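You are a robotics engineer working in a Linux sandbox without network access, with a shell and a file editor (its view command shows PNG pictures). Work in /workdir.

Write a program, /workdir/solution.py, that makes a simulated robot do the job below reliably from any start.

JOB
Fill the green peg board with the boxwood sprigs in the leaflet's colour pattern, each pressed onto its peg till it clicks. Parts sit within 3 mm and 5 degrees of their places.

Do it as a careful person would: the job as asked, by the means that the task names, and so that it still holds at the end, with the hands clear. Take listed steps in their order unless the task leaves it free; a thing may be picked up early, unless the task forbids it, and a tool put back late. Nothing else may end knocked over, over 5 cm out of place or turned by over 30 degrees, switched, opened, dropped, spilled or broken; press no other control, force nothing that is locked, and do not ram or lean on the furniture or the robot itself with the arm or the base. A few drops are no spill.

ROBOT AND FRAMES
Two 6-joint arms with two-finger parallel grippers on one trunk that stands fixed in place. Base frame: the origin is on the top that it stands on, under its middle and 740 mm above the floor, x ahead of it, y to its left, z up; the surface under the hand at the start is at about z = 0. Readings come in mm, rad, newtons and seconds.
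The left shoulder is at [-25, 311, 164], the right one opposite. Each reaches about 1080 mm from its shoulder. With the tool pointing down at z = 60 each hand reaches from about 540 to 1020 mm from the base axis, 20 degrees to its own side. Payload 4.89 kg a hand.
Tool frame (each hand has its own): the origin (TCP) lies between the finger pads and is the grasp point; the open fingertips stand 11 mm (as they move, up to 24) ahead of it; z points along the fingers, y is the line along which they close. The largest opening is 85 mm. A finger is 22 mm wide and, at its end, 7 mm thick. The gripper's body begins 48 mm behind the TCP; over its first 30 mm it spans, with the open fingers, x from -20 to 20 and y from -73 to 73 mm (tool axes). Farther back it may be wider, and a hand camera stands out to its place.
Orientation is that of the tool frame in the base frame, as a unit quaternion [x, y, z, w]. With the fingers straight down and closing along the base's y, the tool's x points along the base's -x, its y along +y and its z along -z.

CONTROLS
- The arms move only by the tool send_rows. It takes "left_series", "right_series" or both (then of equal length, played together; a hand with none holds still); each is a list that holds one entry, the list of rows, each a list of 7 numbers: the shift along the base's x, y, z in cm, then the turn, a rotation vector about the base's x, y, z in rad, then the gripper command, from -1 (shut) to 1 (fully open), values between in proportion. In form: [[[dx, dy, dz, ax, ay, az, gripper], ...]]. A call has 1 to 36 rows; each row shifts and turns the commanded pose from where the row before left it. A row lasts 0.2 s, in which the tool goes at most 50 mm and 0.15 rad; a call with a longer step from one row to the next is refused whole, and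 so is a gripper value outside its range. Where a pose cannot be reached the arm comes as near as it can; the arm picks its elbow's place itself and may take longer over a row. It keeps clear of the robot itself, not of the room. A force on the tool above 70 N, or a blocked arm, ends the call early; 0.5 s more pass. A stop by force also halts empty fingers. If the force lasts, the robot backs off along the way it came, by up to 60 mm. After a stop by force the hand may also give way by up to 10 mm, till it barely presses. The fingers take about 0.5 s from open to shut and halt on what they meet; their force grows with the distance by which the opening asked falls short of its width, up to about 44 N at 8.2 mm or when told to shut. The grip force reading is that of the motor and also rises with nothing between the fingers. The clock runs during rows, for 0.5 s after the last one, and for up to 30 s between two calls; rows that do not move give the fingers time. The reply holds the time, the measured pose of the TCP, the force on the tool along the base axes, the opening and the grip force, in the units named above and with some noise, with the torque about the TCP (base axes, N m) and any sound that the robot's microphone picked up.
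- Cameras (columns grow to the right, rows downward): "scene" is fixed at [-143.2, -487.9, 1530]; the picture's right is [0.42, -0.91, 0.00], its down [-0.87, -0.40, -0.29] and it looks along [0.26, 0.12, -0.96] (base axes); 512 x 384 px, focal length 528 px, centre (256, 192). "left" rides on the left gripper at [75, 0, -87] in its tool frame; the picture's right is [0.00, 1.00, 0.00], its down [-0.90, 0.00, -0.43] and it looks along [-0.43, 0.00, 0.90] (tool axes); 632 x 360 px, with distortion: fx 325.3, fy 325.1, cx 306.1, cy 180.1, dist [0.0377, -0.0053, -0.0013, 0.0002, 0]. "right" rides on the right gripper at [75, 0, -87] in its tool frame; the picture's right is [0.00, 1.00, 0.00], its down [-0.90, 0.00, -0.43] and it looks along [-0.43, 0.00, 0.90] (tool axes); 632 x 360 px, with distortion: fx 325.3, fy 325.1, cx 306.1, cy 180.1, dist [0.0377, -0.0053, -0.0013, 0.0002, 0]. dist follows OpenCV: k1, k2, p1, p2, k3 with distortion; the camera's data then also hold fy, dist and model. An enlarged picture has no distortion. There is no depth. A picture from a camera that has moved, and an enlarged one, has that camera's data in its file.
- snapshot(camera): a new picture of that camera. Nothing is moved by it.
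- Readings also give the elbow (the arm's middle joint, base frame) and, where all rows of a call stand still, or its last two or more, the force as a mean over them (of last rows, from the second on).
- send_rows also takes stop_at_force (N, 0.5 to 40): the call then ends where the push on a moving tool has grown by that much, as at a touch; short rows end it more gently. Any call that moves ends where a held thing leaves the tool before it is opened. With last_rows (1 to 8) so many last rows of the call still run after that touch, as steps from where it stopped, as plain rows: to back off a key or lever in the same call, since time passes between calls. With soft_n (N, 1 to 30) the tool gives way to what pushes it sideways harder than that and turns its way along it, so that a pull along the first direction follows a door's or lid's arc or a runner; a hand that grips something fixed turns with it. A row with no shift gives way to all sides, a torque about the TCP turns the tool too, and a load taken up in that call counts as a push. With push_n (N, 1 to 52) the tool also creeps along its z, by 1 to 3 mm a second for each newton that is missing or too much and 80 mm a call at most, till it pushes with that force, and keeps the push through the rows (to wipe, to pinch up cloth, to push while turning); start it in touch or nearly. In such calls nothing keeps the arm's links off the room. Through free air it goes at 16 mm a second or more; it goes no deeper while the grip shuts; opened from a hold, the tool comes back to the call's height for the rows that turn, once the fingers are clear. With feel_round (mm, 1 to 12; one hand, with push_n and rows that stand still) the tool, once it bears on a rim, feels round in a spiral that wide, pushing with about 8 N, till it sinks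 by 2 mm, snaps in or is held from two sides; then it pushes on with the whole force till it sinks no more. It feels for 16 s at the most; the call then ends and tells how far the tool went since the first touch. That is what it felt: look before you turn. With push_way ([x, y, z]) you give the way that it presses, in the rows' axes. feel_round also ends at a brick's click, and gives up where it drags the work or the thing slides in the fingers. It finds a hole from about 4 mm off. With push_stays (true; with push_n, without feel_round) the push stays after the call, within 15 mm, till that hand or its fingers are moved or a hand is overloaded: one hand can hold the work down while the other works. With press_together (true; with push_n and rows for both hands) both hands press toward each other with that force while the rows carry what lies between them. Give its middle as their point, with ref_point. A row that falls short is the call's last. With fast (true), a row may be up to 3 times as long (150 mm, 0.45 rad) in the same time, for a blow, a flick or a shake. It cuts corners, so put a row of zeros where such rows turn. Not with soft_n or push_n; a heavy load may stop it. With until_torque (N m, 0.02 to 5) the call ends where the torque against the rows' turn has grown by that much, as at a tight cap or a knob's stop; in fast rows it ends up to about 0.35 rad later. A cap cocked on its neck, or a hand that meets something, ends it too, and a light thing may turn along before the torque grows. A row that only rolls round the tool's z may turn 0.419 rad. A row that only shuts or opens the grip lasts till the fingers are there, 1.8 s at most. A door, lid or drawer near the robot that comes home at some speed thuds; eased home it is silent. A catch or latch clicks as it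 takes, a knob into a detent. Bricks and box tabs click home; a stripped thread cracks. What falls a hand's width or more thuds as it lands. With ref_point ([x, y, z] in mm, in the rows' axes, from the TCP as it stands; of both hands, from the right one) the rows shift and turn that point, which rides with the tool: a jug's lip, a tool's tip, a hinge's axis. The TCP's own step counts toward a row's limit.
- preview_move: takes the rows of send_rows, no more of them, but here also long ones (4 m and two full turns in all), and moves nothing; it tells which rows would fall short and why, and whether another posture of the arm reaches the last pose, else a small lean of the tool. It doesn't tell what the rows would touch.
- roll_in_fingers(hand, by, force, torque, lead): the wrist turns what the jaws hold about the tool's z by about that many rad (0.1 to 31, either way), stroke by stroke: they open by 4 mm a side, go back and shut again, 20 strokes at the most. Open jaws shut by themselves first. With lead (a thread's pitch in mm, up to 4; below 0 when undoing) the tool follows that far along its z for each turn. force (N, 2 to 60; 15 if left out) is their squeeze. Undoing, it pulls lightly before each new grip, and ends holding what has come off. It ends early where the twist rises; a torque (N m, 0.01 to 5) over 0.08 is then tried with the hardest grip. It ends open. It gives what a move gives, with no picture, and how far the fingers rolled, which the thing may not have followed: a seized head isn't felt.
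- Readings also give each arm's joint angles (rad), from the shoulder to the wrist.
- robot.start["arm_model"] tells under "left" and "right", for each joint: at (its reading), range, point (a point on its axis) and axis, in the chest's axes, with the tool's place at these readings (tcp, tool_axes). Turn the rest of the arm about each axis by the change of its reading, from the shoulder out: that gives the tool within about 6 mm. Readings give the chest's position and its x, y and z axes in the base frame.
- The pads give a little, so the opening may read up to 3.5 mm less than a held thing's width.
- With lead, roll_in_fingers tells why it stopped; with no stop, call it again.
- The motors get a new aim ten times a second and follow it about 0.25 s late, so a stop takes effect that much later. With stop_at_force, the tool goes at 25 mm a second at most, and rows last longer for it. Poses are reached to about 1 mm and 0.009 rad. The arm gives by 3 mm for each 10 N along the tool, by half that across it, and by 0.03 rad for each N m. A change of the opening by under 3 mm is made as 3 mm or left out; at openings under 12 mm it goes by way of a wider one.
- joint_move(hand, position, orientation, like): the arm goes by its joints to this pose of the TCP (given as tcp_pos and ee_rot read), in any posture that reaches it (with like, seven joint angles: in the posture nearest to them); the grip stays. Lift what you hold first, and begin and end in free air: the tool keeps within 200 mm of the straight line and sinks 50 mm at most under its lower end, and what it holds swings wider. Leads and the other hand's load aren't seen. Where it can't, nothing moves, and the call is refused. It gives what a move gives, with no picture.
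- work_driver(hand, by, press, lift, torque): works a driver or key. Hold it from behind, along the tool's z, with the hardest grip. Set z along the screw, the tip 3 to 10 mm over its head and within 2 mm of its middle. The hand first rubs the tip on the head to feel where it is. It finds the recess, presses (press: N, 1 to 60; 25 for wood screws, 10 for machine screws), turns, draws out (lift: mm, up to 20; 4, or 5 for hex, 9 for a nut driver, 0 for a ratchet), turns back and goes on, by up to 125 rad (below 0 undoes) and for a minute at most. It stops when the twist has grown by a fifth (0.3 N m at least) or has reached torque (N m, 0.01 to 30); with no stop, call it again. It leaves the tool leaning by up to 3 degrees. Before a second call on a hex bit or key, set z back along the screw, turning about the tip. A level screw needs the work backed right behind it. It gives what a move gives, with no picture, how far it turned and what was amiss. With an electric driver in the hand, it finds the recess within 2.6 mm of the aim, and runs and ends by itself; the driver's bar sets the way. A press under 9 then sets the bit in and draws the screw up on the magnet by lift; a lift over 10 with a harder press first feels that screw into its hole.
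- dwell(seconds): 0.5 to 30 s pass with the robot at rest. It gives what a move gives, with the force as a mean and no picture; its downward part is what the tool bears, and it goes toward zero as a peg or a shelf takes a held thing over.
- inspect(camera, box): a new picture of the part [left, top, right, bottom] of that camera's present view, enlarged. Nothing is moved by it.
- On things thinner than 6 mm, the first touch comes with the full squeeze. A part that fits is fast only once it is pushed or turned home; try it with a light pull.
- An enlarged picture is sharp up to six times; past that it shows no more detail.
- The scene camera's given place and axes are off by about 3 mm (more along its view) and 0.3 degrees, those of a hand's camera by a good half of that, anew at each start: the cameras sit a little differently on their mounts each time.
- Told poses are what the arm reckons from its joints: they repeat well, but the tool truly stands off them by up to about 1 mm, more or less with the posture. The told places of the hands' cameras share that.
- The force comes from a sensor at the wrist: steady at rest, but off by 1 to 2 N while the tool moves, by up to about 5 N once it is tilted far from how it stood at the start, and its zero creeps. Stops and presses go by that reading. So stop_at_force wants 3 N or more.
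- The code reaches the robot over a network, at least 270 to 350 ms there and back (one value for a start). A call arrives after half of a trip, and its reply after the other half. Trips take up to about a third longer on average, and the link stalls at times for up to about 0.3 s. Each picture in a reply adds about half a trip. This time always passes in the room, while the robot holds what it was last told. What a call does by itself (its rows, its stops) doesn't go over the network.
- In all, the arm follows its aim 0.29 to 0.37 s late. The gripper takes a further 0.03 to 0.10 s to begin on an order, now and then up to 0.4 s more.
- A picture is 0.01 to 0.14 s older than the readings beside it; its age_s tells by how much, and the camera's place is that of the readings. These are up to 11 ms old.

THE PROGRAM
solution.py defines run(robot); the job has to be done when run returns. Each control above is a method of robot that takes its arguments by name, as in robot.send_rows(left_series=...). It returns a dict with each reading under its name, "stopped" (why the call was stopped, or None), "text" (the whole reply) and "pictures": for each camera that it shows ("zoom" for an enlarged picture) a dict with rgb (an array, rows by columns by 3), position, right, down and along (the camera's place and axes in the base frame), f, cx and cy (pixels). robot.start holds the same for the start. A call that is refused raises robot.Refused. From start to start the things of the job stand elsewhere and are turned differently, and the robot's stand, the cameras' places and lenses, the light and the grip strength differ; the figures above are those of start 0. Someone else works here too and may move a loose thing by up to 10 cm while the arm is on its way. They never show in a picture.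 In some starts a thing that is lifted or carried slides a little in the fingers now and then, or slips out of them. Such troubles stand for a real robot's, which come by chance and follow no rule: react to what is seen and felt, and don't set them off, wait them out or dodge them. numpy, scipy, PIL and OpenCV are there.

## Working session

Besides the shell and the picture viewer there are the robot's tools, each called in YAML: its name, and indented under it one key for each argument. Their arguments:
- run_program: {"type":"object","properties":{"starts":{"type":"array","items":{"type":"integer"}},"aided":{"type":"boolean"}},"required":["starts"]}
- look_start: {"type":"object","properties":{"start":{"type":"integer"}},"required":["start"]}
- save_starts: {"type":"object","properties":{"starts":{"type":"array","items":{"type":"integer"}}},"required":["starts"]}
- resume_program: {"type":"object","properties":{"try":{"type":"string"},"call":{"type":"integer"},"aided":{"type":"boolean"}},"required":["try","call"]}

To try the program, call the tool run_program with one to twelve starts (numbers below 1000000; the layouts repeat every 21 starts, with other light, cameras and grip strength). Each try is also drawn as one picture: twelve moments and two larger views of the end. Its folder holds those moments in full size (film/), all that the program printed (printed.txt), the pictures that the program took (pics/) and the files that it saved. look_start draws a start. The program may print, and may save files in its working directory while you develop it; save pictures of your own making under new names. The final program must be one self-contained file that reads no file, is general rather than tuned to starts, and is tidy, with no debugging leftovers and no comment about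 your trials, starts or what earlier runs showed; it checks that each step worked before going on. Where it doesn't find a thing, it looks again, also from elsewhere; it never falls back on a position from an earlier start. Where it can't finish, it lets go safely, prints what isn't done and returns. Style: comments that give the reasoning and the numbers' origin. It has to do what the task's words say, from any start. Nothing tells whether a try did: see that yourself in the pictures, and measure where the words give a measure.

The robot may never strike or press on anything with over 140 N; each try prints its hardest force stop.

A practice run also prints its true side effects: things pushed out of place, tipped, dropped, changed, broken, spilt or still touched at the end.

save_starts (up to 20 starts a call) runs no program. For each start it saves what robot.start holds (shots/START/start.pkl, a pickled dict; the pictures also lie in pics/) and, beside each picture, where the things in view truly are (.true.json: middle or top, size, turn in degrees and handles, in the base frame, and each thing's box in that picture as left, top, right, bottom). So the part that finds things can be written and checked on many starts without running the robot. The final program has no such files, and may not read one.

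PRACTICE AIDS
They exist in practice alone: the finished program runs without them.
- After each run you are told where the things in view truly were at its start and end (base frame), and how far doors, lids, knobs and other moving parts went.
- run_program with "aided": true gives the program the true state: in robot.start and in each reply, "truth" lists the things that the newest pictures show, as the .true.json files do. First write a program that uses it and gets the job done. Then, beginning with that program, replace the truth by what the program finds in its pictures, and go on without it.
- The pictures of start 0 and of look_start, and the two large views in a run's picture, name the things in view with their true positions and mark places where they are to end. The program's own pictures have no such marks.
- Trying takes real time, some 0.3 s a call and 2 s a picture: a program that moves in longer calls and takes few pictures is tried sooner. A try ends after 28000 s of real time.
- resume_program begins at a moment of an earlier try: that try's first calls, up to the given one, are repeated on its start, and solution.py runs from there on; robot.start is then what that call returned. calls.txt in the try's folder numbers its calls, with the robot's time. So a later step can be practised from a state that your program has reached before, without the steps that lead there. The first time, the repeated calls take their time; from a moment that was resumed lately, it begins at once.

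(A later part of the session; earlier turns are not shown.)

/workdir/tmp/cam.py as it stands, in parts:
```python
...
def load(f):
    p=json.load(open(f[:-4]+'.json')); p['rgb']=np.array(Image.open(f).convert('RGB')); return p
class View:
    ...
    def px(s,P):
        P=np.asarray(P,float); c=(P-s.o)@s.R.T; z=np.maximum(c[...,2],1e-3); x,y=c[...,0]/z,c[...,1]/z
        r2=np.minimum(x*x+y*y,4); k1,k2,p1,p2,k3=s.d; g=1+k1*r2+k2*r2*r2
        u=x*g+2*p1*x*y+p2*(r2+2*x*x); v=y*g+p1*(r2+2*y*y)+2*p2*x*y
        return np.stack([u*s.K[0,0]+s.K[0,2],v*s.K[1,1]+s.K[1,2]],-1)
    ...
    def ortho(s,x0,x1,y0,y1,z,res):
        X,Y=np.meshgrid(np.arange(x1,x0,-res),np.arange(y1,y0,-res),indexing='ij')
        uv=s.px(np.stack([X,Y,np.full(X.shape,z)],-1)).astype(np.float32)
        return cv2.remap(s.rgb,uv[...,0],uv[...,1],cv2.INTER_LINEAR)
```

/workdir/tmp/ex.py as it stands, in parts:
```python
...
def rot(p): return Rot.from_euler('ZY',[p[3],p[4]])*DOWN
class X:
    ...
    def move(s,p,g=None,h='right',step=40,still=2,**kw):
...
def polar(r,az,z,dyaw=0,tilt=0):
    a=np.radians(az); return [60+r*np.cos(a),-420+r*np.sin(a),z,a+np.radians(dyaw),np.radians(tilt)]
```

View /workdir/tmp/a.png

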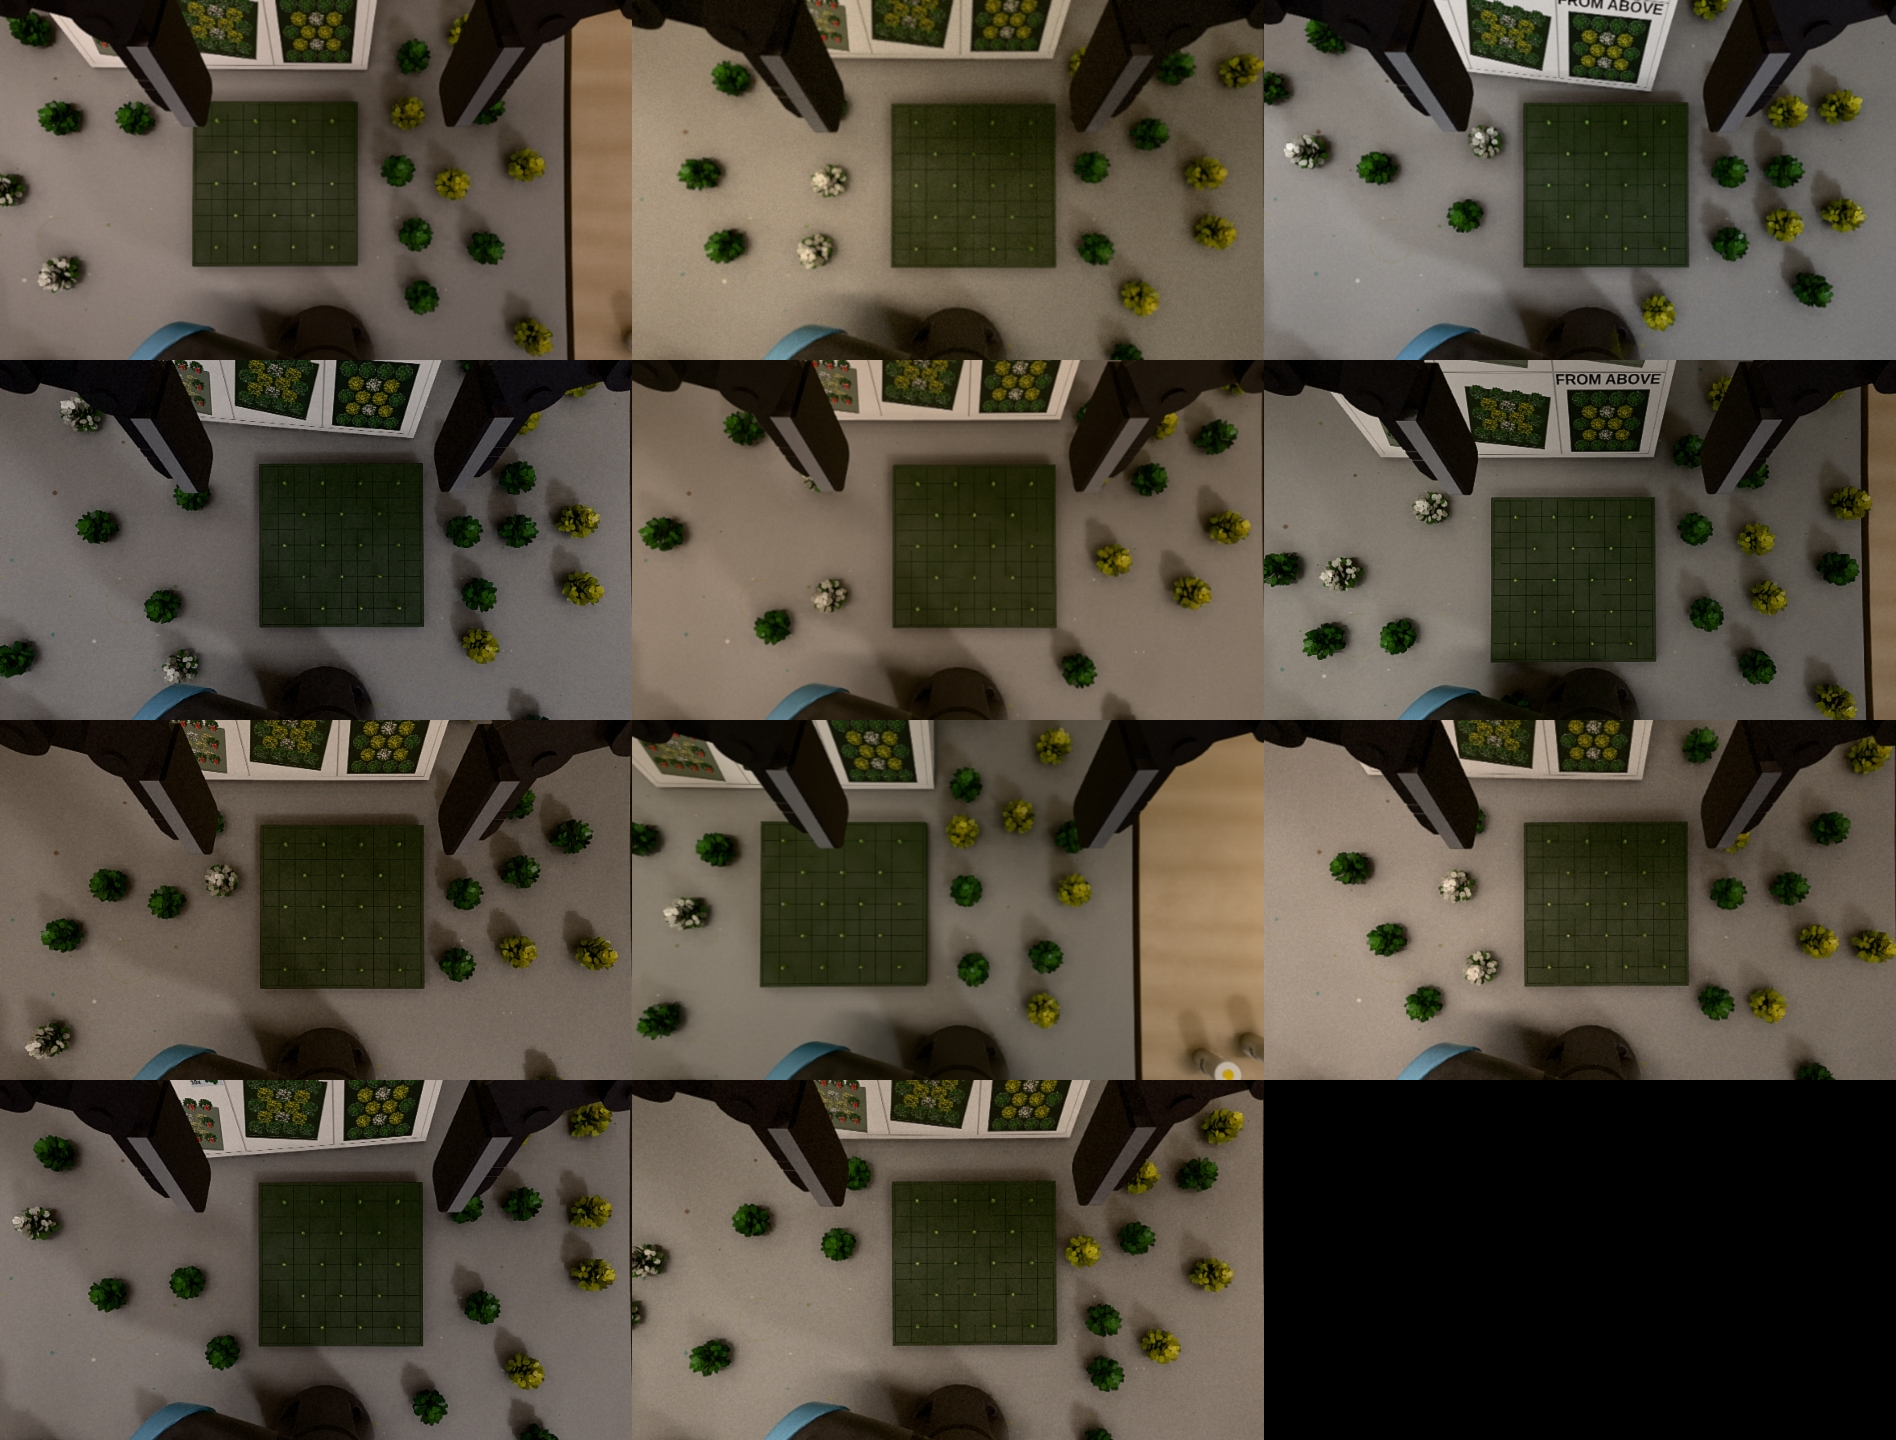

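View /workdir/tmp/b.png

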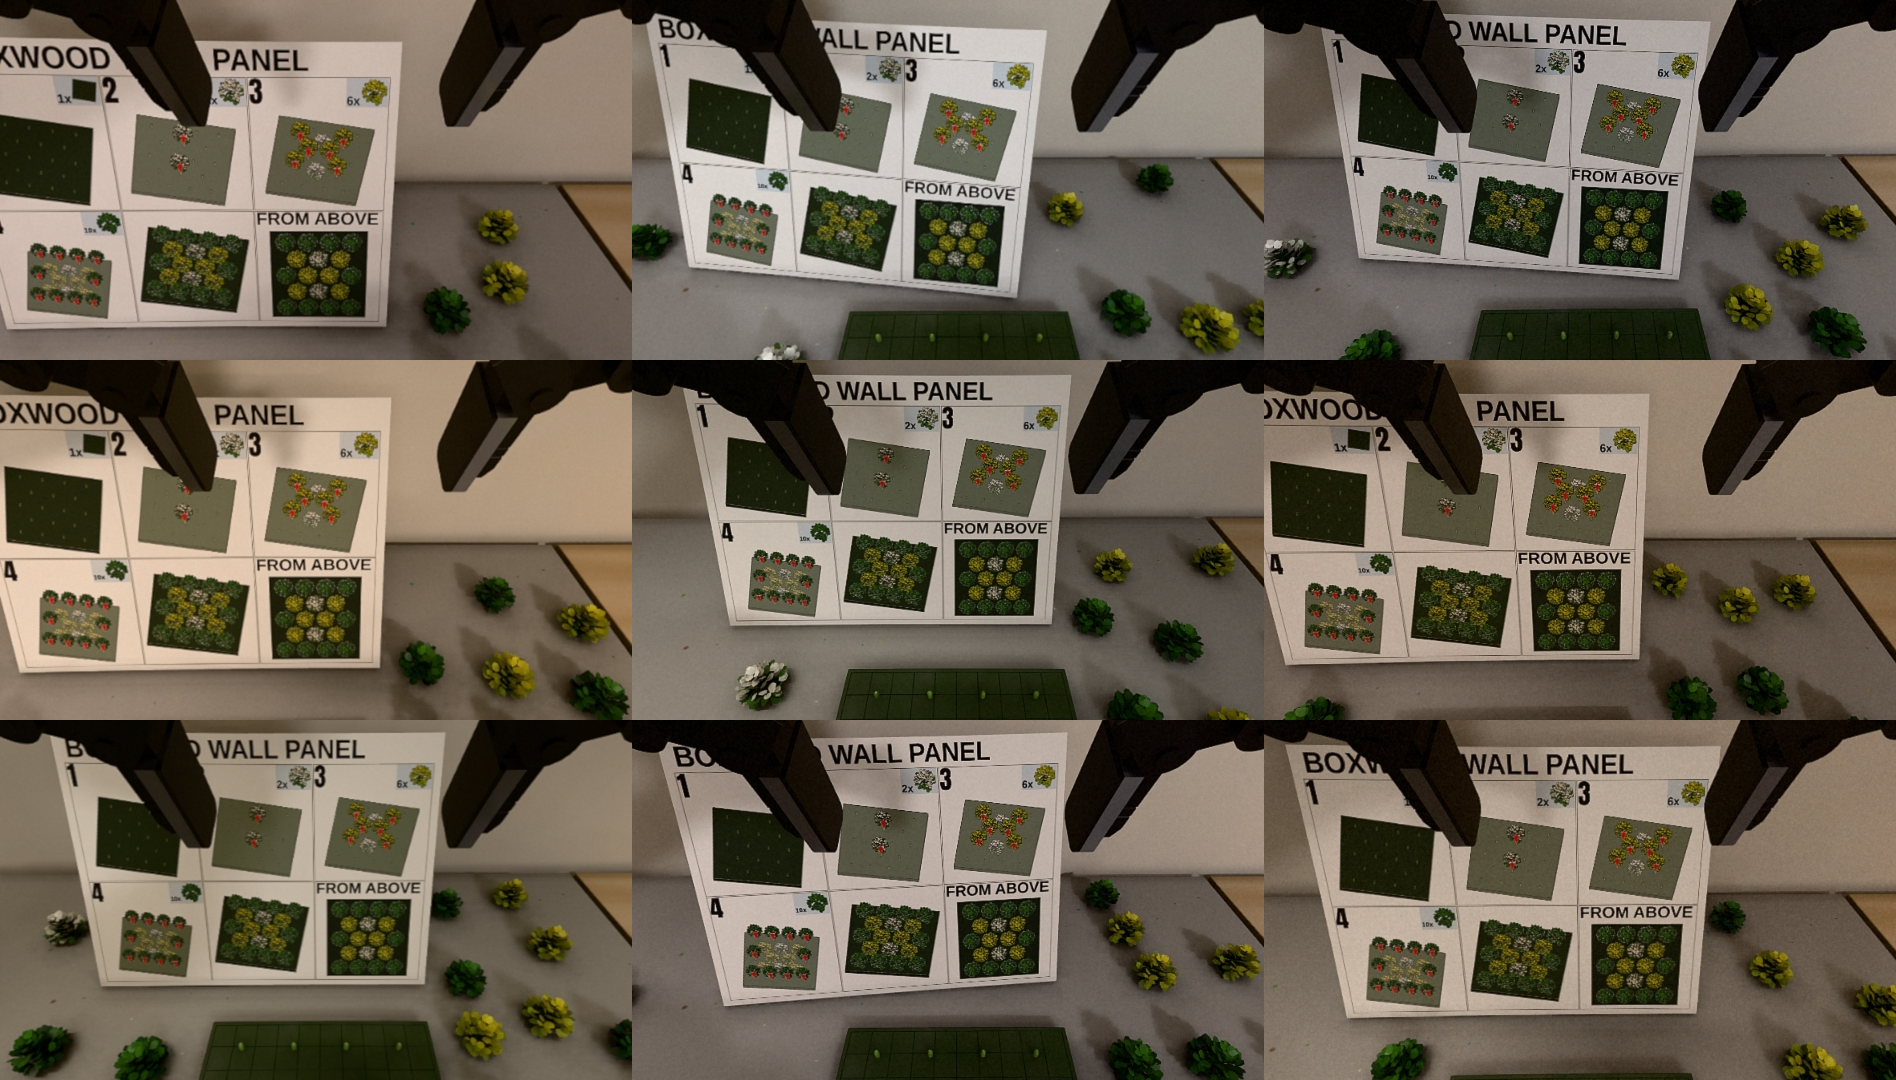

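```bash
cd /workdir
cat tmp/ex.py > solution.py; cat >> solution.py <<'E'
def run(robot):
    x=X(robot)
    p=x.p['left']; x.move([p[0],p[1],400],h='left'); x.move([400,450,400],h='left')
    p=x.p['right']; x.move([p[0],p[1],400]); x.move(polar(340,0,200),g=-0.6)
    first=True
    for tilt in (0,12,25,37,50):
      for dyaw in (0,-45,45,-90,90,-135,135,-170):
        a=x.p['right']; b=np.array(polar(270,0,72,dyaw,tilt))
        def row(a,b): return [float(v) for v in [*((b-a)[:3]/10),*(rot(b)*rot(a).inv()).as_rotvec(),-0.6]]
        rows=[]
        for t in (1,2,3):
            rows.append(row(a+(b-a)*(t-1)/3,a+(b-a)*t/3))
        rows+=[[-0.6,0,0,0,0,0,-0.6]]*33
        try: r=robot.preview_move(right_series=[rows])
        except robot.Refused as e: print('REF',e); continue
        if first: print(r['text']); first=False
        print('P',tilt,dyaw,str(r.get('right hand would fall short'))[:260])
    print(' '*2500)
E
```

```text
(no output)
```

run_program:
  starts: [2]
  aided: true

```text
start 2: the program ran to its end; ended at 27 s after 44 calls; force stops 0; side effects: none; picture: runs/015_start2/film.png
truly, at the start (base frame, mm): boxwood sprig middle [447.0, -633.0, 23.0], turned -68.0 degrees; boxwood sprig middle [662.0, -758.0, 23.0], turned 71.0 degrees; boxwood sprig middle [468.0, 56.0, 23.0], turned -57.0 degrees; boxwood sprig middle [344.0, -630.0, 23.0], turned 23.0 degrees; boxwood sprig middle [264.0, -710.0, 23.0], turned -118.0 degrees; boxwood sprig middle [374.0, -3.0, 23.0], turned 172.0 degrees; boxwood sprig middle [600.0, -602.0, 23.0], turned 107.0 degrees; boxwood sprig middle [169.0, -749.0, 23.0], turned 84.0 degrees; boxwood sprig middle [279.0, -795.0, 23.0], turned 146.0 degrees; boxwood sprig middle [432.0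, -715.0, 23.0], turned 76.0 degrees; boxwood sprig middle [344.0, -710.0, 23.0], turned 144.0 degrees; boxwood sprig middle [390.0, -262.0, 23.0], turned 11.0 degrees; boxwood sprig middle [439.0, -790.0, 23.0], turned 88.0 degrees; boxwood sprig middle [236.0, -630.0, 23.0], turned 157.0 degrees; boxwood sprig middle [349.0, -104.0, 23.0], turned -169.0 degrees; boxwood sprig middle [278.0, -234.0, 23.0], turned -89.0 degrees
truly, at the end (base frame, mm): boxwood sprig middle [447.0, -633.0, 23.0], turned -68.0 degrees; boxwood sprig middle [662.0, -758.0, 23.0], turned 71.0 degrees; boxwood sprig middle [468.0, 56.0, 23.0], turned -57.0 degrees; boxwood sprig middle [344.0, -630.0, 23.0], turned 23.0 degrees; boxwood sprig middle [264.0, -710.0, 23.0], turned -118.0 degrees; boxwood sprig middle [374.0, -3.0, 23.0], turned 172.0 degrees; boxwood sprig middle [600.0, -602.0, 23.0], turned 107.0 degrees; boxwood sprig middle [169.0, -749.0, 23.0], turned 84.0 degrees; boxwood sprig middle [279.0, -795.0, 23.0], turned 146.0 degrees; boxwood sprig middle [432.0, -715.0, 23.0], turned 76.0 degrees; boxwood sprig middle [344.0, -710.0, 23.0], turned 144.0 degrees; boxwood sprig middle [134.0, -523.0, 23.0], turned -16.0 degrees; boxwood sprig middle [390.0, -262.0, 23.0], turned 11.0 degrees; boxwood sprig middle [439.0, -790.0, 23.0], turned 88.0 degrees; boxwood sprig middle [236.0, -630.0, 23.0], turned 157.0 degrees; boxwood sprig middle [349.0, -104.0, 23.0], turned -169.0 degrees
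```

```bash
cd /workdir; d=$(ls -d runs/* | tail -1); echo $d; cut -c1-900 $d/printed.txt | sed -n 5,14p;  grep '^P' $d/printed.txt | cut -c1-200
```

```text
runs/015_start2
right hand would fall short: row 16, 17, 18, 19, 20, 21, 22, 23, 24, 25, 26, 27, 28, 29, 30, 31, 32, 33, 34, 35, 36 (row 16: the arm would meet the robot's body; short by 5.0 mm and 0.0 rad; no clear posture reaches the last pose from here)
P 0 0 row 16, 17, 18, 19, 20, 21, 22, 23, 24, 25, 26, 27, 28, 29, 30, 31, 32, 33, 34, 35, 36 (row 16: the arm would meet the robot's body; short by 5.0 mm and 0.0 rad; no clear posture reaches the last pose from here)
P 0 -45 row 11, 12, 13, 14, 15, 16, 17, 18, 19, 20, 21, 22, 23, 24, 25, 26, 27, 28, 29, 30, 31, 32, 33, 34, 35, 36 (row 11: the arm would meet the robot's body; short by 7.0 mm and 0.0 rad; no clear posture reaches the last pose from here)
P 0 45 row 15, 16, 17, 18, 19, 20, 21, 22, 23, 24, 25, 26, 27, 28, 29, 30, 31, 32, 33, 34, 35, 36 (row 15: the arm would meet the robot's body; short by 5.0 mm and 0.0 rad; no clear posture reaches the last pose from here)
P 0 -90 row 16, 17, 18, 19, 20, 21, 22, 23, 24, 25, 26, 27, 28, 29, 30, 31, 32, 33, 34, 35, 36 (row 16: the arm would meet the robot's body; short by 5.0 mm and 0.0 rad; no clear posture reaches the last pose from here)
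P 0 90 row 16, 17, 18, 19, 20, 21, 22, 23, 24, 25, 26, 27, 28, 29, 30, 31, 32, 33, 34, 35, 36 (row 16: the arm would meet the robot's body; short by 3.0 mm and 0.0 rad; no clear posture reaches the last pose from here)
P 0 -135 row 15, 16, 17, 18, 19, 20, 21, 22, 23, 24, 25, 26, 27, 28, 29, 30, 31, 32, 33, 34, 35, 36 (row 15: the arm would meet the robot's body; short by 5.0 mm and 0.0 rad; no clear posture reaches the last pose from here)
P 0 135 row 15, 16, 17, 18, 19, 20, 21, 22, 23, 24, 25, 26, 27, 28, 29, 30, 31, 32, 33, 34, 35, 36 (row 15: joint 6 at its end (1 is at the shoulder); short by 6.0 mm and 0.0 rad; no clear posture reaches the last pose from here)
P 0 -170 row 16, 17, 18, 19, 20, 21, 22, 23, 24, 25, 26, 27, 28, 29, 30, 31, 32, 33, 34, 35, 36 (row 16: the arm would meet the robot's body; short by 5.0 mm and 0.0 rad; no clear posture reaches the last pose from here)
P 12 0 row 21, 22, 23, 24, 25, 26, 27, 28, 29, 30, 31, 32, 33, 34, 35, 36 (row 21: the arm would meet the robot's body; short by 4.0 mm and 0.0 rad; no clear posture reaches the last pose from here)
P 0 0 row 16, 17, 18, 19, 20, 21, 22, 23, 24, 25, 26, 27, 28, 29, 30, 31, 32, 33, 34, 35, 36 (row 16: the arm would meet the robot's body; short by 5.0 mm and 0.0 rad; no clear posture reaches the las
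P 0 -45 row 11, 12, 13, 14, 15, 16, 17, 18, 19, 20, 21, 22, 23, 24, 25, 26, 27, 28, 29, 30, 31, 32, 33, 34, 35, 36 (row 11: the arm would meet the robot's body; short by 7.0 mm and 0.0 rad; no clear p
P 0 45 row 15, 16, 17, 18, 19, 20, 21, 22, 23, 24, 25, 26, 27, 28, 29, 30, 31, 32, 33, 34, 35, 36 (row 15: the arm would meet the robot's body; short by 5.0 mm and 0.0 rad; no clear posture reaches th
P 0 -90 row 16, 17, 18, 19, 20, 21, 22, 23, 24, 25, 26, 27, 28, 29, 30, 31, 32, 33, 34, 35, 36 (row 16: the arm would meet the robot's body; short by 5.0 mm and 0.0 rad; no clear posture reaches the l
P 0 90 row 16, 17, 18, 19, 20, 21, 22, 23, 24, 25, 26, 27, 28, 29, 30, 31, 32, 33, 34, 35, 36 (row 16: the arm would meet the robot's body; short by 3.0 mm and 0.0 rad; no clear posture reaches the la
P 0 -135 row 15, 16, 17, 18, 19, 20, 21, 22, 23, 24, 25, 26, 27, 28, 29, 30, 31, 32, 33, 34, 35, 36 (row 15: the arm would meet the robot's body; short by 5.0 mm and 0.0 rad; no clear posture reaches 
P 0 135 row 15, 16, 17, 18, 19, 20, 21, 22, 23, 24, 25, 26, 27, 28, 29, 30, 31, 32, 33, 34, 35, 36 (row 15: joint 6 at its end (1 is at the shoulder); short by 6.0 mm and 0.0 rad; no clear posture rea
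P 0 -170 row 16, 17, 18, 19, 20, 21, 22, 23, 24, 25, 26, 27, 28, 29, 30, 31, 32, 33, 34, 35, 36 (row 16: the arm would meet the robot's body; short by 5.0 mm and 0.0 rad; no clear posture reaches the 
P 12 0 row 21, 22, 23, 24, 25, 26, 27, 28, 29, 30, 31, 32, 33, 34, 35, 36 (row 21: the arm would meet the robot's body; short by 4.0 mm and 0.0 rad; no clear posture reaches the last pose from here)
P 12 -45 row 14, 15, 16, 17, 18, 19, 20, 21, 22, 23, 24, 25, 26, 27, 28, 29, 30, 31, 32, 33, 34, 35, 36 (row 14: the arm would meet the robot's body; short by 4.0 mm and 0.0 rad; no clear posture reac
P 12 45 row 21, 22, 23, 24, 25, 26, 27, 28, 29, 30, 31, 32, 33, 34, 35, 36 (row 21: the arm would meet the robot's body; short by 5.0 mm and 0.0 rad; no clear posture reaches the last pose from here)
P 12 -90 row 14, 15, 16, 17, 18, 19, 20, 21, 22, 23, 24, 25, 26, 27, 28, 29, 30, 31, 32, 33, 34, 35, 36 (row 14: the arm would meet the robot's body; short by 3.0 mm and 0.0 rad; no clear posture reac
P 12 90 row 14, 15, 16, 17, 18, 19, 20, 21, 22, 23, 24, 25, 26, 27, 28, 29, 30, 31, 32, 33, 34, 35, 36 (row 14: the arm would meet the robot's body; short by 8.0 mm and 0.0 rad; no clear posture reach
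P 12 -135 row 10, 11, 12, 13, 14, 15, 16, 17, 18, 19, 20, 21, 22, 23, 24, 25, 26, 27, 28, 29, 30, 31, 32, 33, 34, 35, 36 (row 10: the arm would meet the robot's body; short by 8.0 mm and 0.0 rad; no c
P 12 135 row 5, 6, 7, 8, 9, 10, 11, 12, 13, 14, 15, 16, 17, 18, 19, 20, 21, 22, 23, 24, 25, 26, 27, 28, 29, 30, 31, 32, 33, 34, 35, 36 (row 5: the arm would meet the robot's body; short by 5.0 mm and 
P 12 -170 row 4, 5, 6, 7, 8, 9, 10, 11, 12, 13, 14, 15, 16, 17, 18, 19, 20, 21, 22, 23, 24, 25, 26, 27, 28, 29, 30, 31, 32, 33, 34, 35, 36 (row 4: the arm would meet the robot's body; short by 7.0 mm 
P 25 0 row 26, 27, 28, 29, 30, 31, 32, 33, 34, 35, 36 (row 26: the arm would meet the robot's body; short by 5.0 mm and 0.0 rad; no clear posture reaches the last pose from here)
P 25 -45 row 18, 19, 20, 21, 22, 23, 24, 25, 26, 27, 28, 29, 30, 31, 32, 33, 34, 35, 36 (row 18: the arm would meet the robot's body; short by 4.0 mm and 0.0 rad; no clear posture reaches the last pos
P 25 45 row 28, 29, 30, 31, 32, 33, 34, 35, 36 (row 28: the arm would meet the robot's body; short by 8.0 mm and 0.0 rad; no clear posture reaches the last pose from here)
P 25 -90 row 14, 15, 16, 17, 18, 19, 20, 21, 22, 23, 24, 25, 26, 27, 28, 29, 30, 31, 32, 33, 34, 35, 36 (row 14: the arm would meet the robot's body; short by 8.0 mm and 0.0 rad; no clear posture reac
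P 25 90 row 14, 15, 16, 17, 18, 19, 20, 21, 22, 23, 24, 25, 26, 27, 28, 29, 30, 31, 32, 33, 34, 35, 36 (row 14: the arm would meet the robot's body; short by 8.0 mm and 0.0 rad; no clear posture reach
P 25 -135 row 4, 5, 6, 7, 8, 9, 10, 11, 12, 13, 14, 15, 16, 17, 18, 19, 20, 21, 22, 23, 24, 25, 26, 27, 28, 29, 30, 31, 32, 33, 34, 35, 36 (row 4: the arm would meet the robot's body; short by 6.0 mm 
P 25 135 row 3, 4, 5, 6, 7, 8, 9, 10, 11, 12, 13, 14, 15, 16, 17, 18, 19, 20, 21, 22, 23, 24, 25, 26, 27, 28, 29, 30, 31, 32, 33, 34, 35, 36 (row 3: the arm would meet the robot's body; short by 14.0 
P 25 -170 row 3, 4, 5, 6, 7, 8, 9, 10, 11, 12, 13, 14, 15, 16, 17, 18, 19, 20, 21, 22, 23, 24, 25, 26, 27, 28, 29, 30, 31, 32, 33, 34, 35, 36 (row 3: the arm would meet the robot's body; short by 19.0
P 37 0 row 28, 29, 30, 31, 32, 33, 34, 35, 36 (row 28: the arm would meet the robot's body; short by 7.0 mm and 0.0 rad; no clear posture reaches the last pose from here)
P 37 -45 row 23, 24, 25, 26, 27, 28, 29, 30, 31, 32, 33, 34, 35, 36 (row 23: the arm would meet the robot's body; short by 7.0 mm and 0.0 rad; no clear posture reaches the last pose from here)
P 37 45 row 27, 28, 29, 30, 31, 32, 33, 34, 35, 36 (row 27: the arm would meet the robot's body; short by 5.0 mm and 0.0 rad; no clear posture reaches the last pose from here)
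P 37 -90 row 14, 15, 16, 17, 18, 19, 20, 21, 22, 23, 24, 25, 26, 27, 28, 29, 30, 31, 32, 33, 34, 35, 36 (row 14: the arm would meet the robot's body; short by 6.0 mm and 0.0 rad; no clear posture reac
P 37 90 row 15, 16, 17, 18, 19, 20, 21, 22, 23, 24, 25, 26, 27, 28, 29, 30, 31, 32, 33, 34, 35, 36 (row 15: the arm would meet the robot's body; short by 4.0 mm and 0.0 rad; no clear posture reaches t
P 37 -135 row 3, 4, 5, 6, 7, 8, 9, 10, 11, 12, 13, 14, 15, 16, 17, 18, 19, 20, 21, 22, 23, 24, 25, 26, 27, 28, 29, 30, 31, 32, 33, 34, 35, 36 (row 3: the arm would meet the robot's body; short by 9.0 
P 37 135 row 3, 4, 5, 6, 7, 8, 9, 10, 11, 12, 13, 14, 15, 16, 17, 18, 19, 20, 21, 22, 23, 24, 25, 26, 27, 28, 29, 30, 31, 32, 33, 34, 35, 36 (row 3: the arm would meet the robot's body; short by 21.0 
P 37 -170 row 3, 4, 5, 6, 7, 8, 9, 10, 11, 12, 13, 14, 15, 16, 17, 18, 19, 20, 21, 22, 23, 24, 25, 26, 27, 28, 29, 30, 31, 32, 33, 34, 35, 36 (row 3: the arm would meet the robot's body; short by 25.0
P 50 0 row 27, 28, 29, 30, 31, 32, 33, 34, 35, 36 (row 27: the arm would meet the robot's body; short by 3.0 mm and 0.0 rad; no clear posture reaches the last pose from here)
P 50 -45 row 27, 28, 29, 30, 31, 32, 33, 34, 35, 36 (row 27: the arm would meet the robot's body; short by 5.0 mm and 0.0 rad; no clear posture reaches the last pose from here)
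P 50 45 row 27, 28, 29, 30, 31, 32, 33, 34, 35, 36 (row 27: the arm would meet the robot's body; short by 6.0 mm and 0.0 rad; no clear posture reaches the last pose from here)
P 50 -90 row 15, 16, 17, 18, 19, 20, 21, 22, 23, 24, 25, 26, 27, 28, 29, 30, 31, 32, 33, 34, 35, 36 (row 15: the arm would meet the robot's body; short by 5.0 mm and 0.0 rad; no clear posture reaches 
P 50 90 row 20, 21, 22, 23, 24, 25, 26, 27, 28, 29, 30, 31, 32, 33, 34, 35, 36 (row 20: the arm would meet the robot's body; short by 5.0 mm and 0.0 rad; no clear posture reaches the last pose from he
P 50 -135 row 3, 4, 5, 6, 7, 8, 9, 10, 11, 12, 13, 14, 15, 16, 17, 18, 19, 20, 21, 22, 23, 24, 25, 26, 27, 28, 29, 30, 31, 32, 33, 34, 35, 36 (row 3: the arm would meet the robot's body; short by 17.0
P 50 135 row 3, 4, 5, 6, 7, 8, 9, 10, 11, 12, 13, 14, 15, 16, 17, 18, 19, 20, 21, 22, 23, 24, 25, 26, 27, 28, 29, 30, 31, 32, 33, 34, 35, 36 (row 3: the arm would meet the robot's body; short by 24.0 
P 50 -170 row 3, 4, 5, 6, 7, 8, 9, 10, 11, 12, 13, 14, 15, 16, 17, 18, 19, 20, 21, 22, 23, 24, 25, 26, 27, 28, 29, 30, 31, 32, 33, 34, 35, 36 (row 3: the arm would meet the robot's body; short by 34.0
```

```bash
cd /workdir; cat tmp/ex.py > solution.py; cat >> solution.py <<'E'
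import re
def run(robot):
    x=X(robot)
    p=x.p['left']; x.move([p[0],p[1],400],h='left'); x.move([400,450,400],h='left')
    p=x.p['right']; x.move([p[0],p[1],400])
    for g in (-0.6,0):
     x.move(polar(340,0,200),g=g)
     for z in (34,50,110):
      for tilt in (20,28,36,44,52,62,72):
       out=[]
       for dyaw in (-20,0,20,40):
        a=x.p['right']; b=np.array(polar(190,0,z,dyaw,tilt)); b[:3]-=rot(b).apply([-7,0,24])
        def row(a,b): return [float(v) for v in [*((b-a)[:3]/10),*(rot(b)*rot(a).inv()).as_rotvec(),g]]
        rows=[]
        for t in (1,2,3):
            rows.append(row(a+(b-a)*(t-1)/3,a+(b-a)*t/3))
        rows+=[[-0.3,0,0,0,0,0,g]]*33
        r=robot.preview_move(right_series=[rows])
        m=re.search(r'row (\d+): (.*?); short by ([\d.]+)',str(r.get('right hand would fall short')))
        out.append((190-3*(int(m[1])-3),m[2][-6:],m[3]) if m else None)
       print('P',g,z,tilt,out)
    print(' '*2500)
E
```

```text
(no output)
```

run_program:
  starts: [5]
  aided: true

```text
start 5: the program ran to its end; ended at 68 s after 173 calls; force stops 0; side effects: none; picture: runs/016_start5/film.png
truly, at the start (base frame, mm): boxwood sprig middle [467.0, -572.0, 23.0], turned -174.0 degrees; boxwood sprig middle [434.0, -663.0, 23.0], turned -167.0 degrees; boxwood sprig middle [80.0, -306.0, 23.0], turned -87.0 degrees; boxwood sprig middle [350.0, -580.0, 23.0], turned 0.0 degrees; boxwood sprig middle [246.0, -688.0, 23.0], turned -23.0 degrees; boxwood sprig middle [383.0, -181.0, 23.0], turned -70.0 degrees; boxwood sprig middle [333.0, -671.0, 23.0], turned 74.0 degrees; boxwood sprig middle [290.0, -789.0, 23.0], turned 11.0 degrees; boxwood sprig middle [553.0, -627.0, 23.0], turned 134.0 degrees;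 boxwood sprig middle [566.0, -780.0, 23.0], turned -2.0 degrees; boxwood sprig middle [143.0, -669.0, 23.0], turned -155.0 degrees; boxwood sprig middle [93.0, -781.0, 23.0], turned 101.0 degrees; boxwood sprig middle [284.0, -51.0, 23.0], turned -26.0 degrees; boxwood sprig middle [387.0, -809.0, 23.0], turned -4.0 degrees; boxwood sprig middle [221.0, -596.0, 23.0], turned -178.0 degrees; boxwood sprig middle [186.0, -29.0, 23.0], turned -70.0 degrees
truly, at the end (base frame, mm): boxwood sprig middle [467.0, -572.0, 23.0], turned -174.0 degrees; boxwood sprig middle [434.0, -663.0, 23.0], turned -167.0 degrees; boxwood sprig middle [80.0, -306.0, 23.0], turned -87.0 degrees; boxwood sprig middle [350.0, -580.0, 23.0], turned 0.0 degrees; boxwood sprig middle [383.0, -181.0, 23.0], turned -70.0 degrees; boxwood sprig middle [333.0, -671.0, 23.0], turned 74.0 degrees; boxwood sprig middle [290.0, -789.0, 23.0], turned 11.0 degrees; boxwood sprig middle [553.0, -627.0, 23.0], turned 134.0 degrees; boxwood sprig middle [566.0, -780.0, 23.0], turned -2.0 degrees; boxwood sprig middle [284.0, -51.0, 23.0], turned -26.0 degrees; boxwood sprig middle [387.0, -809.0, 23.0], turned -4.0 degrees; boxwood sprig middle [186.0, -29.0, 23.0], turned -70.0 degrees; boxwood sprig middle [190.0, -134.0, 23.0], turned 115.0 degrees; boxwood sprig middle [292.0, 38.0, 23.0], turned 23.0 degrees; boxwood leaflet middle [559.0, -310.0, 133.0], turned -90.0 degrees; peg board middle [274.0, -395.0, 14.0], turned -90.0 degrees
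```

```bash
cd /workdir; d=$(ls -d runs/* | tail -1); echo $d; grep '^P' $d/printed.txt | tr -d "'" | cut -c1-200
```

```text
runs/016_start5
P -0.6 34 20 [(166, s body, 4.0), (142, s body, 4.0), (136, s body, 6.0), (139, s body, 5.0)]
P -0.6 34 28 [(139, s body, 3.0), (121, s body, 4.0), (118, s body, 4.0), (121, s body, 3.0)]
P -0.6 34 36 [(118, s body, 5.0), (115, s body, 4.0), (115, s body, 5.0), (118, s body, 5.0)]
P -0.6 34 44 [(118, s body, 3.0), (112, s body, 5.0), (115, s body, 3.0), (118, s body, 3.0)]
P -0.6 34 52 [(115, s body, 4.0), (112, s body, 3.0), (112, s body, 4.0), (115, s body, 5.0)]
P -0.6 34 62 [(112, s body, 5.0), (109, s body, 3.0), (109, s body, 4.0), (112, s body, 5.0)]
P -0.6 34 72 [(109, s body, 5.0), (106, s body, 3.0), (106, s body, 4.0), (109, s body, 5.0)]
P -0.6 50 20 [(163, s body, 3.0), (139, s body, 6.0), (142, s body, 3.0), (139, s body, 4.0)]
P -0.6 50 28 [(130, s body, 5.0), (121, s body, 3.0), (118, s body, 4.0), (121, s body, 3.0)]
P -0.6 50 36 [(118, s body, 5.0), (115, s body, 4.0), (115, s body, 5.0), (118, s body, 5.0)]
P -0.6 50 44 [(118, s body, 3.0), (112, s body, 5.0), (115, s body, 3.0), (118, s body, 4.0)]
P -0.6 50 52 [(115, s body, 4.0), (112, s body, 3.0), (112, s body, 4.0), (115, s body, 5.0)]
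P -0.6 50 62 [(112, s body, 5.0), (109, s body, 3.0), (109, s body, 4.0), (112, s body, 5.0)]
P -0.6 50 72 [(109, s body, 5.0), (106, s body, 3.0), (106, s body, 4.0), (109, s body, 5.0)]
P -0.6 110 20 [(142, s body, 5.0), (136, s body, 6.0), (133, s body, 5.0), (133, s body, 4.0)]
P -0.6 110 28 [(130, s body, 3.0), (118, s body, 5.0), (112, s body, 4.0), (109, s body, 5.0)]
P -0.6 110 36 [(115, s body, 5.0), (100, s body, 6.0), (94, s body, 6.0), (97, s body, 4.0)]
P -0.6 110 44 [(103, s body, 5.0), (91, s body, 4.0), (94, s body, 5.0), (97, s body, 3.0)]
P -0.6 110 52 [(94, s body, 4.0), None, (91, s body, 6.0), (94, s body, 5.0)]
P -0.6 110 62 [(91, s body, 5.0), None, (91, s body, 3.0), (91, s body, 6.0)]
P -0.6 110 72 [None, None, None, (91, s body, 3.0)]
P 0 34 20 [(166, s body, 4.0), (142, s body, 4.0), (139, s body, 5.0), (139, s body, 5.0)]
P 0 34 28 [(139, s body, 3.0), (121, s body, 4.0), (118, s body, 4.0), (124, s body, 5.0)]
P 0 34 36 [(121, s body, 3.0), (112, s body, 3.0), (112, s body, 5.0), (121, s body, 6.0)]
P 0 34 44 [(118, s body, 5.0), (109, s body, 4.0), (109, s body, 6.0), (121, s body, 4.0)]
P 0 34 52 [(115, s body, 5.0), (106, s body, 5.0), (109, s body, 3.0), (118, s body, 5.0)]
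P 0 34 62 [(112, s body, 5.0), (103, s body, 5.0), (103, s body, 6.0), (115, s body, 4.0)]
P 0 34 72 [(109, s body, 5.0), (100, s body, 5.0), (100, s body, 5.0), (112, s body, 4.0)]
P 0 50 20 [(163, s body, 3.0), (139, s body, 6.0), (142, s body, 5.0), (142, s body, 5.0)]
P 0 50 28 [(130, s body, 5.0), (121, s body, 3.0), (118, s body, 6.0), (124, s body, 5.0)]
P 0 50 36 [(121, s body, 3.0), (112, s body, 3.0), (112, s body, 5.0), (121, s body, 6.0)]
P 0 50 44 [(118, s body, 5.0), (109, s body, 4.0), (112, s body, 3.0), (121, s body, 4.0)]
P 0 50 52 [(115, s body, 5.0), (106, s body, 5.0), (109, s body, 3.0), (118, s body, 5.0)]
P 0 50 62 [(112, s body, 5.0), (103, s body, 5.0), (103, s body, 6.0), (115, s body, 4.0)]
P 0 50 72 [(109, s body, 5.0), (100, s body, 5.0), (100, s body, 5.0), (112, s body, 4.0)]
P 0 110 20 [(145, s body, 5.0), (145, s body, 3.0), (139, s body, 4.0), (133, s body, 6.0)]
P 0 110 28 [(133, s body, 4.0), (127, s body, 4.0), (118, s body, 4.0), (112, s body, 3.0)]
P 0 110 36 [(121, s body, 5.0), (112, s body, 3.0), (100, s body, 3.0), (103, s body, 5.0)]
P 0 110 44 [(112, s body, 6.0), (97, s body, 4.0), (97, s body, 3.0), (103, s body, 4.0)]
P 0 110 52 [(103, s body, 6.0), None, (94, s body, 4.0), (100, s body, 5.0)]
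P 0 110 62 [(94, s body, 4.0), None, (91, s body, 5.0), (97, s body, 6.0)]
P 0 110 72 [None, None, None, (97, s body, 3.0)]
```

```bash
cd /workdir
cat > tmp/t4.py <<'E'
import sys; sys.path.insert(0,'tmp')
from cam import *
import pickle
DB=pickle.load(open('data/truth.pkl','rb'))
rows=[]
for s in range(11):
    fs=[f for f in sorted(glob.glob(f'data/s{s}/0*_right.png')) if '000_' not in f]
    v=View(load(fs[2])); im=cv2.GaussianBlur(v.rgb.astype(np.float32),(0,0),1.5)+4
    a=np.log(im[...,0]/im[...,1]); b=np.log(im[...,2]/im[...,1]); m=(np.abs(a)<0.25)&(np.abs(b+0.05)<0.3)&(im[...,1]>50)
    tab=np.median(im[m],0)-4; gain=tab[1]/tab
    out=[]
    for f in fs[:5]:
        v=View(load(f))
        for t in DB[s]:
            if t['name']!='boxwood sprig': continue
            x,y,_=t['centre']; u=v.px([x,y,25])
            if not(30<u[0]<600 and 25<u[1]<215): continue
            o=v.ortho(x-40,x+40,y-40,y+40,25,2).astype(np.float32)*gain
            X,Y=np.mgrid[:40,:40]; d=np.hypot(X-20,Y-20)*2
            c=o[d<18].mean(0); L=np.log(o.mean(2)+12)
            bp=cv2.GaussianBlur(L,(0,0),0.7)-cv2.GaussianBlur(L,(0,0),2)
            rows.append([s,(c[1]-c[0])/(c[1]+c[0]),(c[1]-c[2])/(c[1]+c[2]),c[1]/np.median(o[d>34][:,1]),np.abs(bp[d<18]).mean(),np.abs(bp[(d>33)&(d<39)]).mean()])
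    v=View(load(fs[2])); bx={0:(324,-345),5:(274,-395),7:(324,-245)}.get(s,(324,-445))
    c=(v.ortho(bx[0]-80,bx[0]+50,bx[1]-80,bx[1]+80,16,2)*gain).reshape(-1,3).mean(0)
    print(s,tab,'board',c.round(),((c[1]-c[0])/(c[1]+c[0])).round(2),((c[1]-c[2])/(c[1]+c[2])).round(2))
R=np.array(rows)
for n,m in (('G',R[:,1]>0.15),('Y',(R[:,1]<=0.15)&(R[:,2]>0.3)),('W',(R[:,1]<=0.15)&(R[:,2]<=0.3))):
    print(n,m.sum()); print(np.percentile(R[m][:,1:],[0,5,50,95,100],axis=0).round(3))
E
python3 tmp/t4.py
```

```text
0 [115.63442 102.14432  87.5079 ] board [42. 49. 33.] 0.08 0.19
1 [125.966385 112.73402   93.326515] board [45. 51. 26.] 0.06 0.32
2 [118.870636 116.29824  113.561615] board [37. 47. 25.] 0.11 0.29
3 [102.05562  96.03226  92.54701] board [24. 33. 18.] 0.16 0.3
4 [125.004425 109.13423   92.74031 ] board [39. 45. 21.] 0.08 0.36
5 [105.46791  97.65545  87.20639] board [34. 42. 25.] 0.11 0.26
6 [103.94244   90.929115  78.81508 ] board [31. 37. 15.] 0.09 0.42
7 [114.48219  105.404175  89.0713  ] board [39. 45. 24.] 0.08 0.3
8 [121.46325 109.09583  96.65232] board [43. 50. 29.] 0.06 0.27
9 [104.7318    95.299164  88.78738 ] board [27. 35. 17.] 0.13 0.35
10 [125.74672  112.70522   99.102806] board [39. 46. 23.] 0.08 0.33
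G 173
[[0.287 0.589 0.294 0.083 0.014]
 [0.346 0.645 0.33  0.09  0.016]
 [0.41  0.77  0.43  0.11  0.025]
 [0.473 0.838 0.504 0.136 0.045]
 [0.522 0.867 0.549 0.151 0.081]]
Y 92
[[-0.005  0.671  0.546  0.082  0.013]
 [-0.004  0.729  0.628  0.088  0.014]
 [ 0.002  0.8    0.835  0.113  0.021]
 [ 0.011  0.856  1.05   0.143  0.047]
 [ 0.013  0.888  1.117  0.159  0.097]]
W 39
[[-1.100e-02  1.000e-03  5.950e-01  1.070e-01  1.200e-02]
 [-4.000e-03  1.600e-02  7.210e-01  1.290e-01  1.300e-02]
 [ 8.000e-03  5.000e-02  9.080e-01  1.680e-01  2.300e-02]
 [ 1.900e-02  8.400e-02  1.026e+00  2.150e-01  3.600e-02]
 [ 2.400e-02  9.200e-02  1.187e+00  2.350e-01  4.200e-02]]
```

```bash
cd /workdir; cat > tmp/t5.py <<'E'
import sys; sys.path.insert(0,'tmp')
from cam import *
out=[]
for s,(cx,cy) in ((7,(599,-170)),(5,(559,-310))):
    fs=[f for f in sorted(glob.glob(f'data/s{s}/0*_right.png')) if '000_' not in f]
    for f in (fs[5],fs[3]):
        v=View(load(f)); lean=np.radians(62)
        U,S=np.meshgrid(np.arange(240,-240,-1.),np.arange(330,-20,-1.))
        P=np.stack([cx-96.5+S*np.cos(lean),cy+U,2+S*np.sin(lean)],-1)
        uv=v.px(P).astype(np.float32); o=cv2.remap(v.rgb,uv[...,0],uv[...,1],cv2.INTER_LINEAR)
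        for u in range(30,480,30): o[::6,u]=(255,0,0)
        for r in range(0,350,30): o[r,::6]=(255,0,0)
        out.append(o)
Image.fromarray(np.vstack([np.hstack(out[:2]),np.hstack(out[2:])])).resize((1440,1050)).save('tmp/a.png')
E
python3 tmp/t5.py
```

```text
(no output)
```

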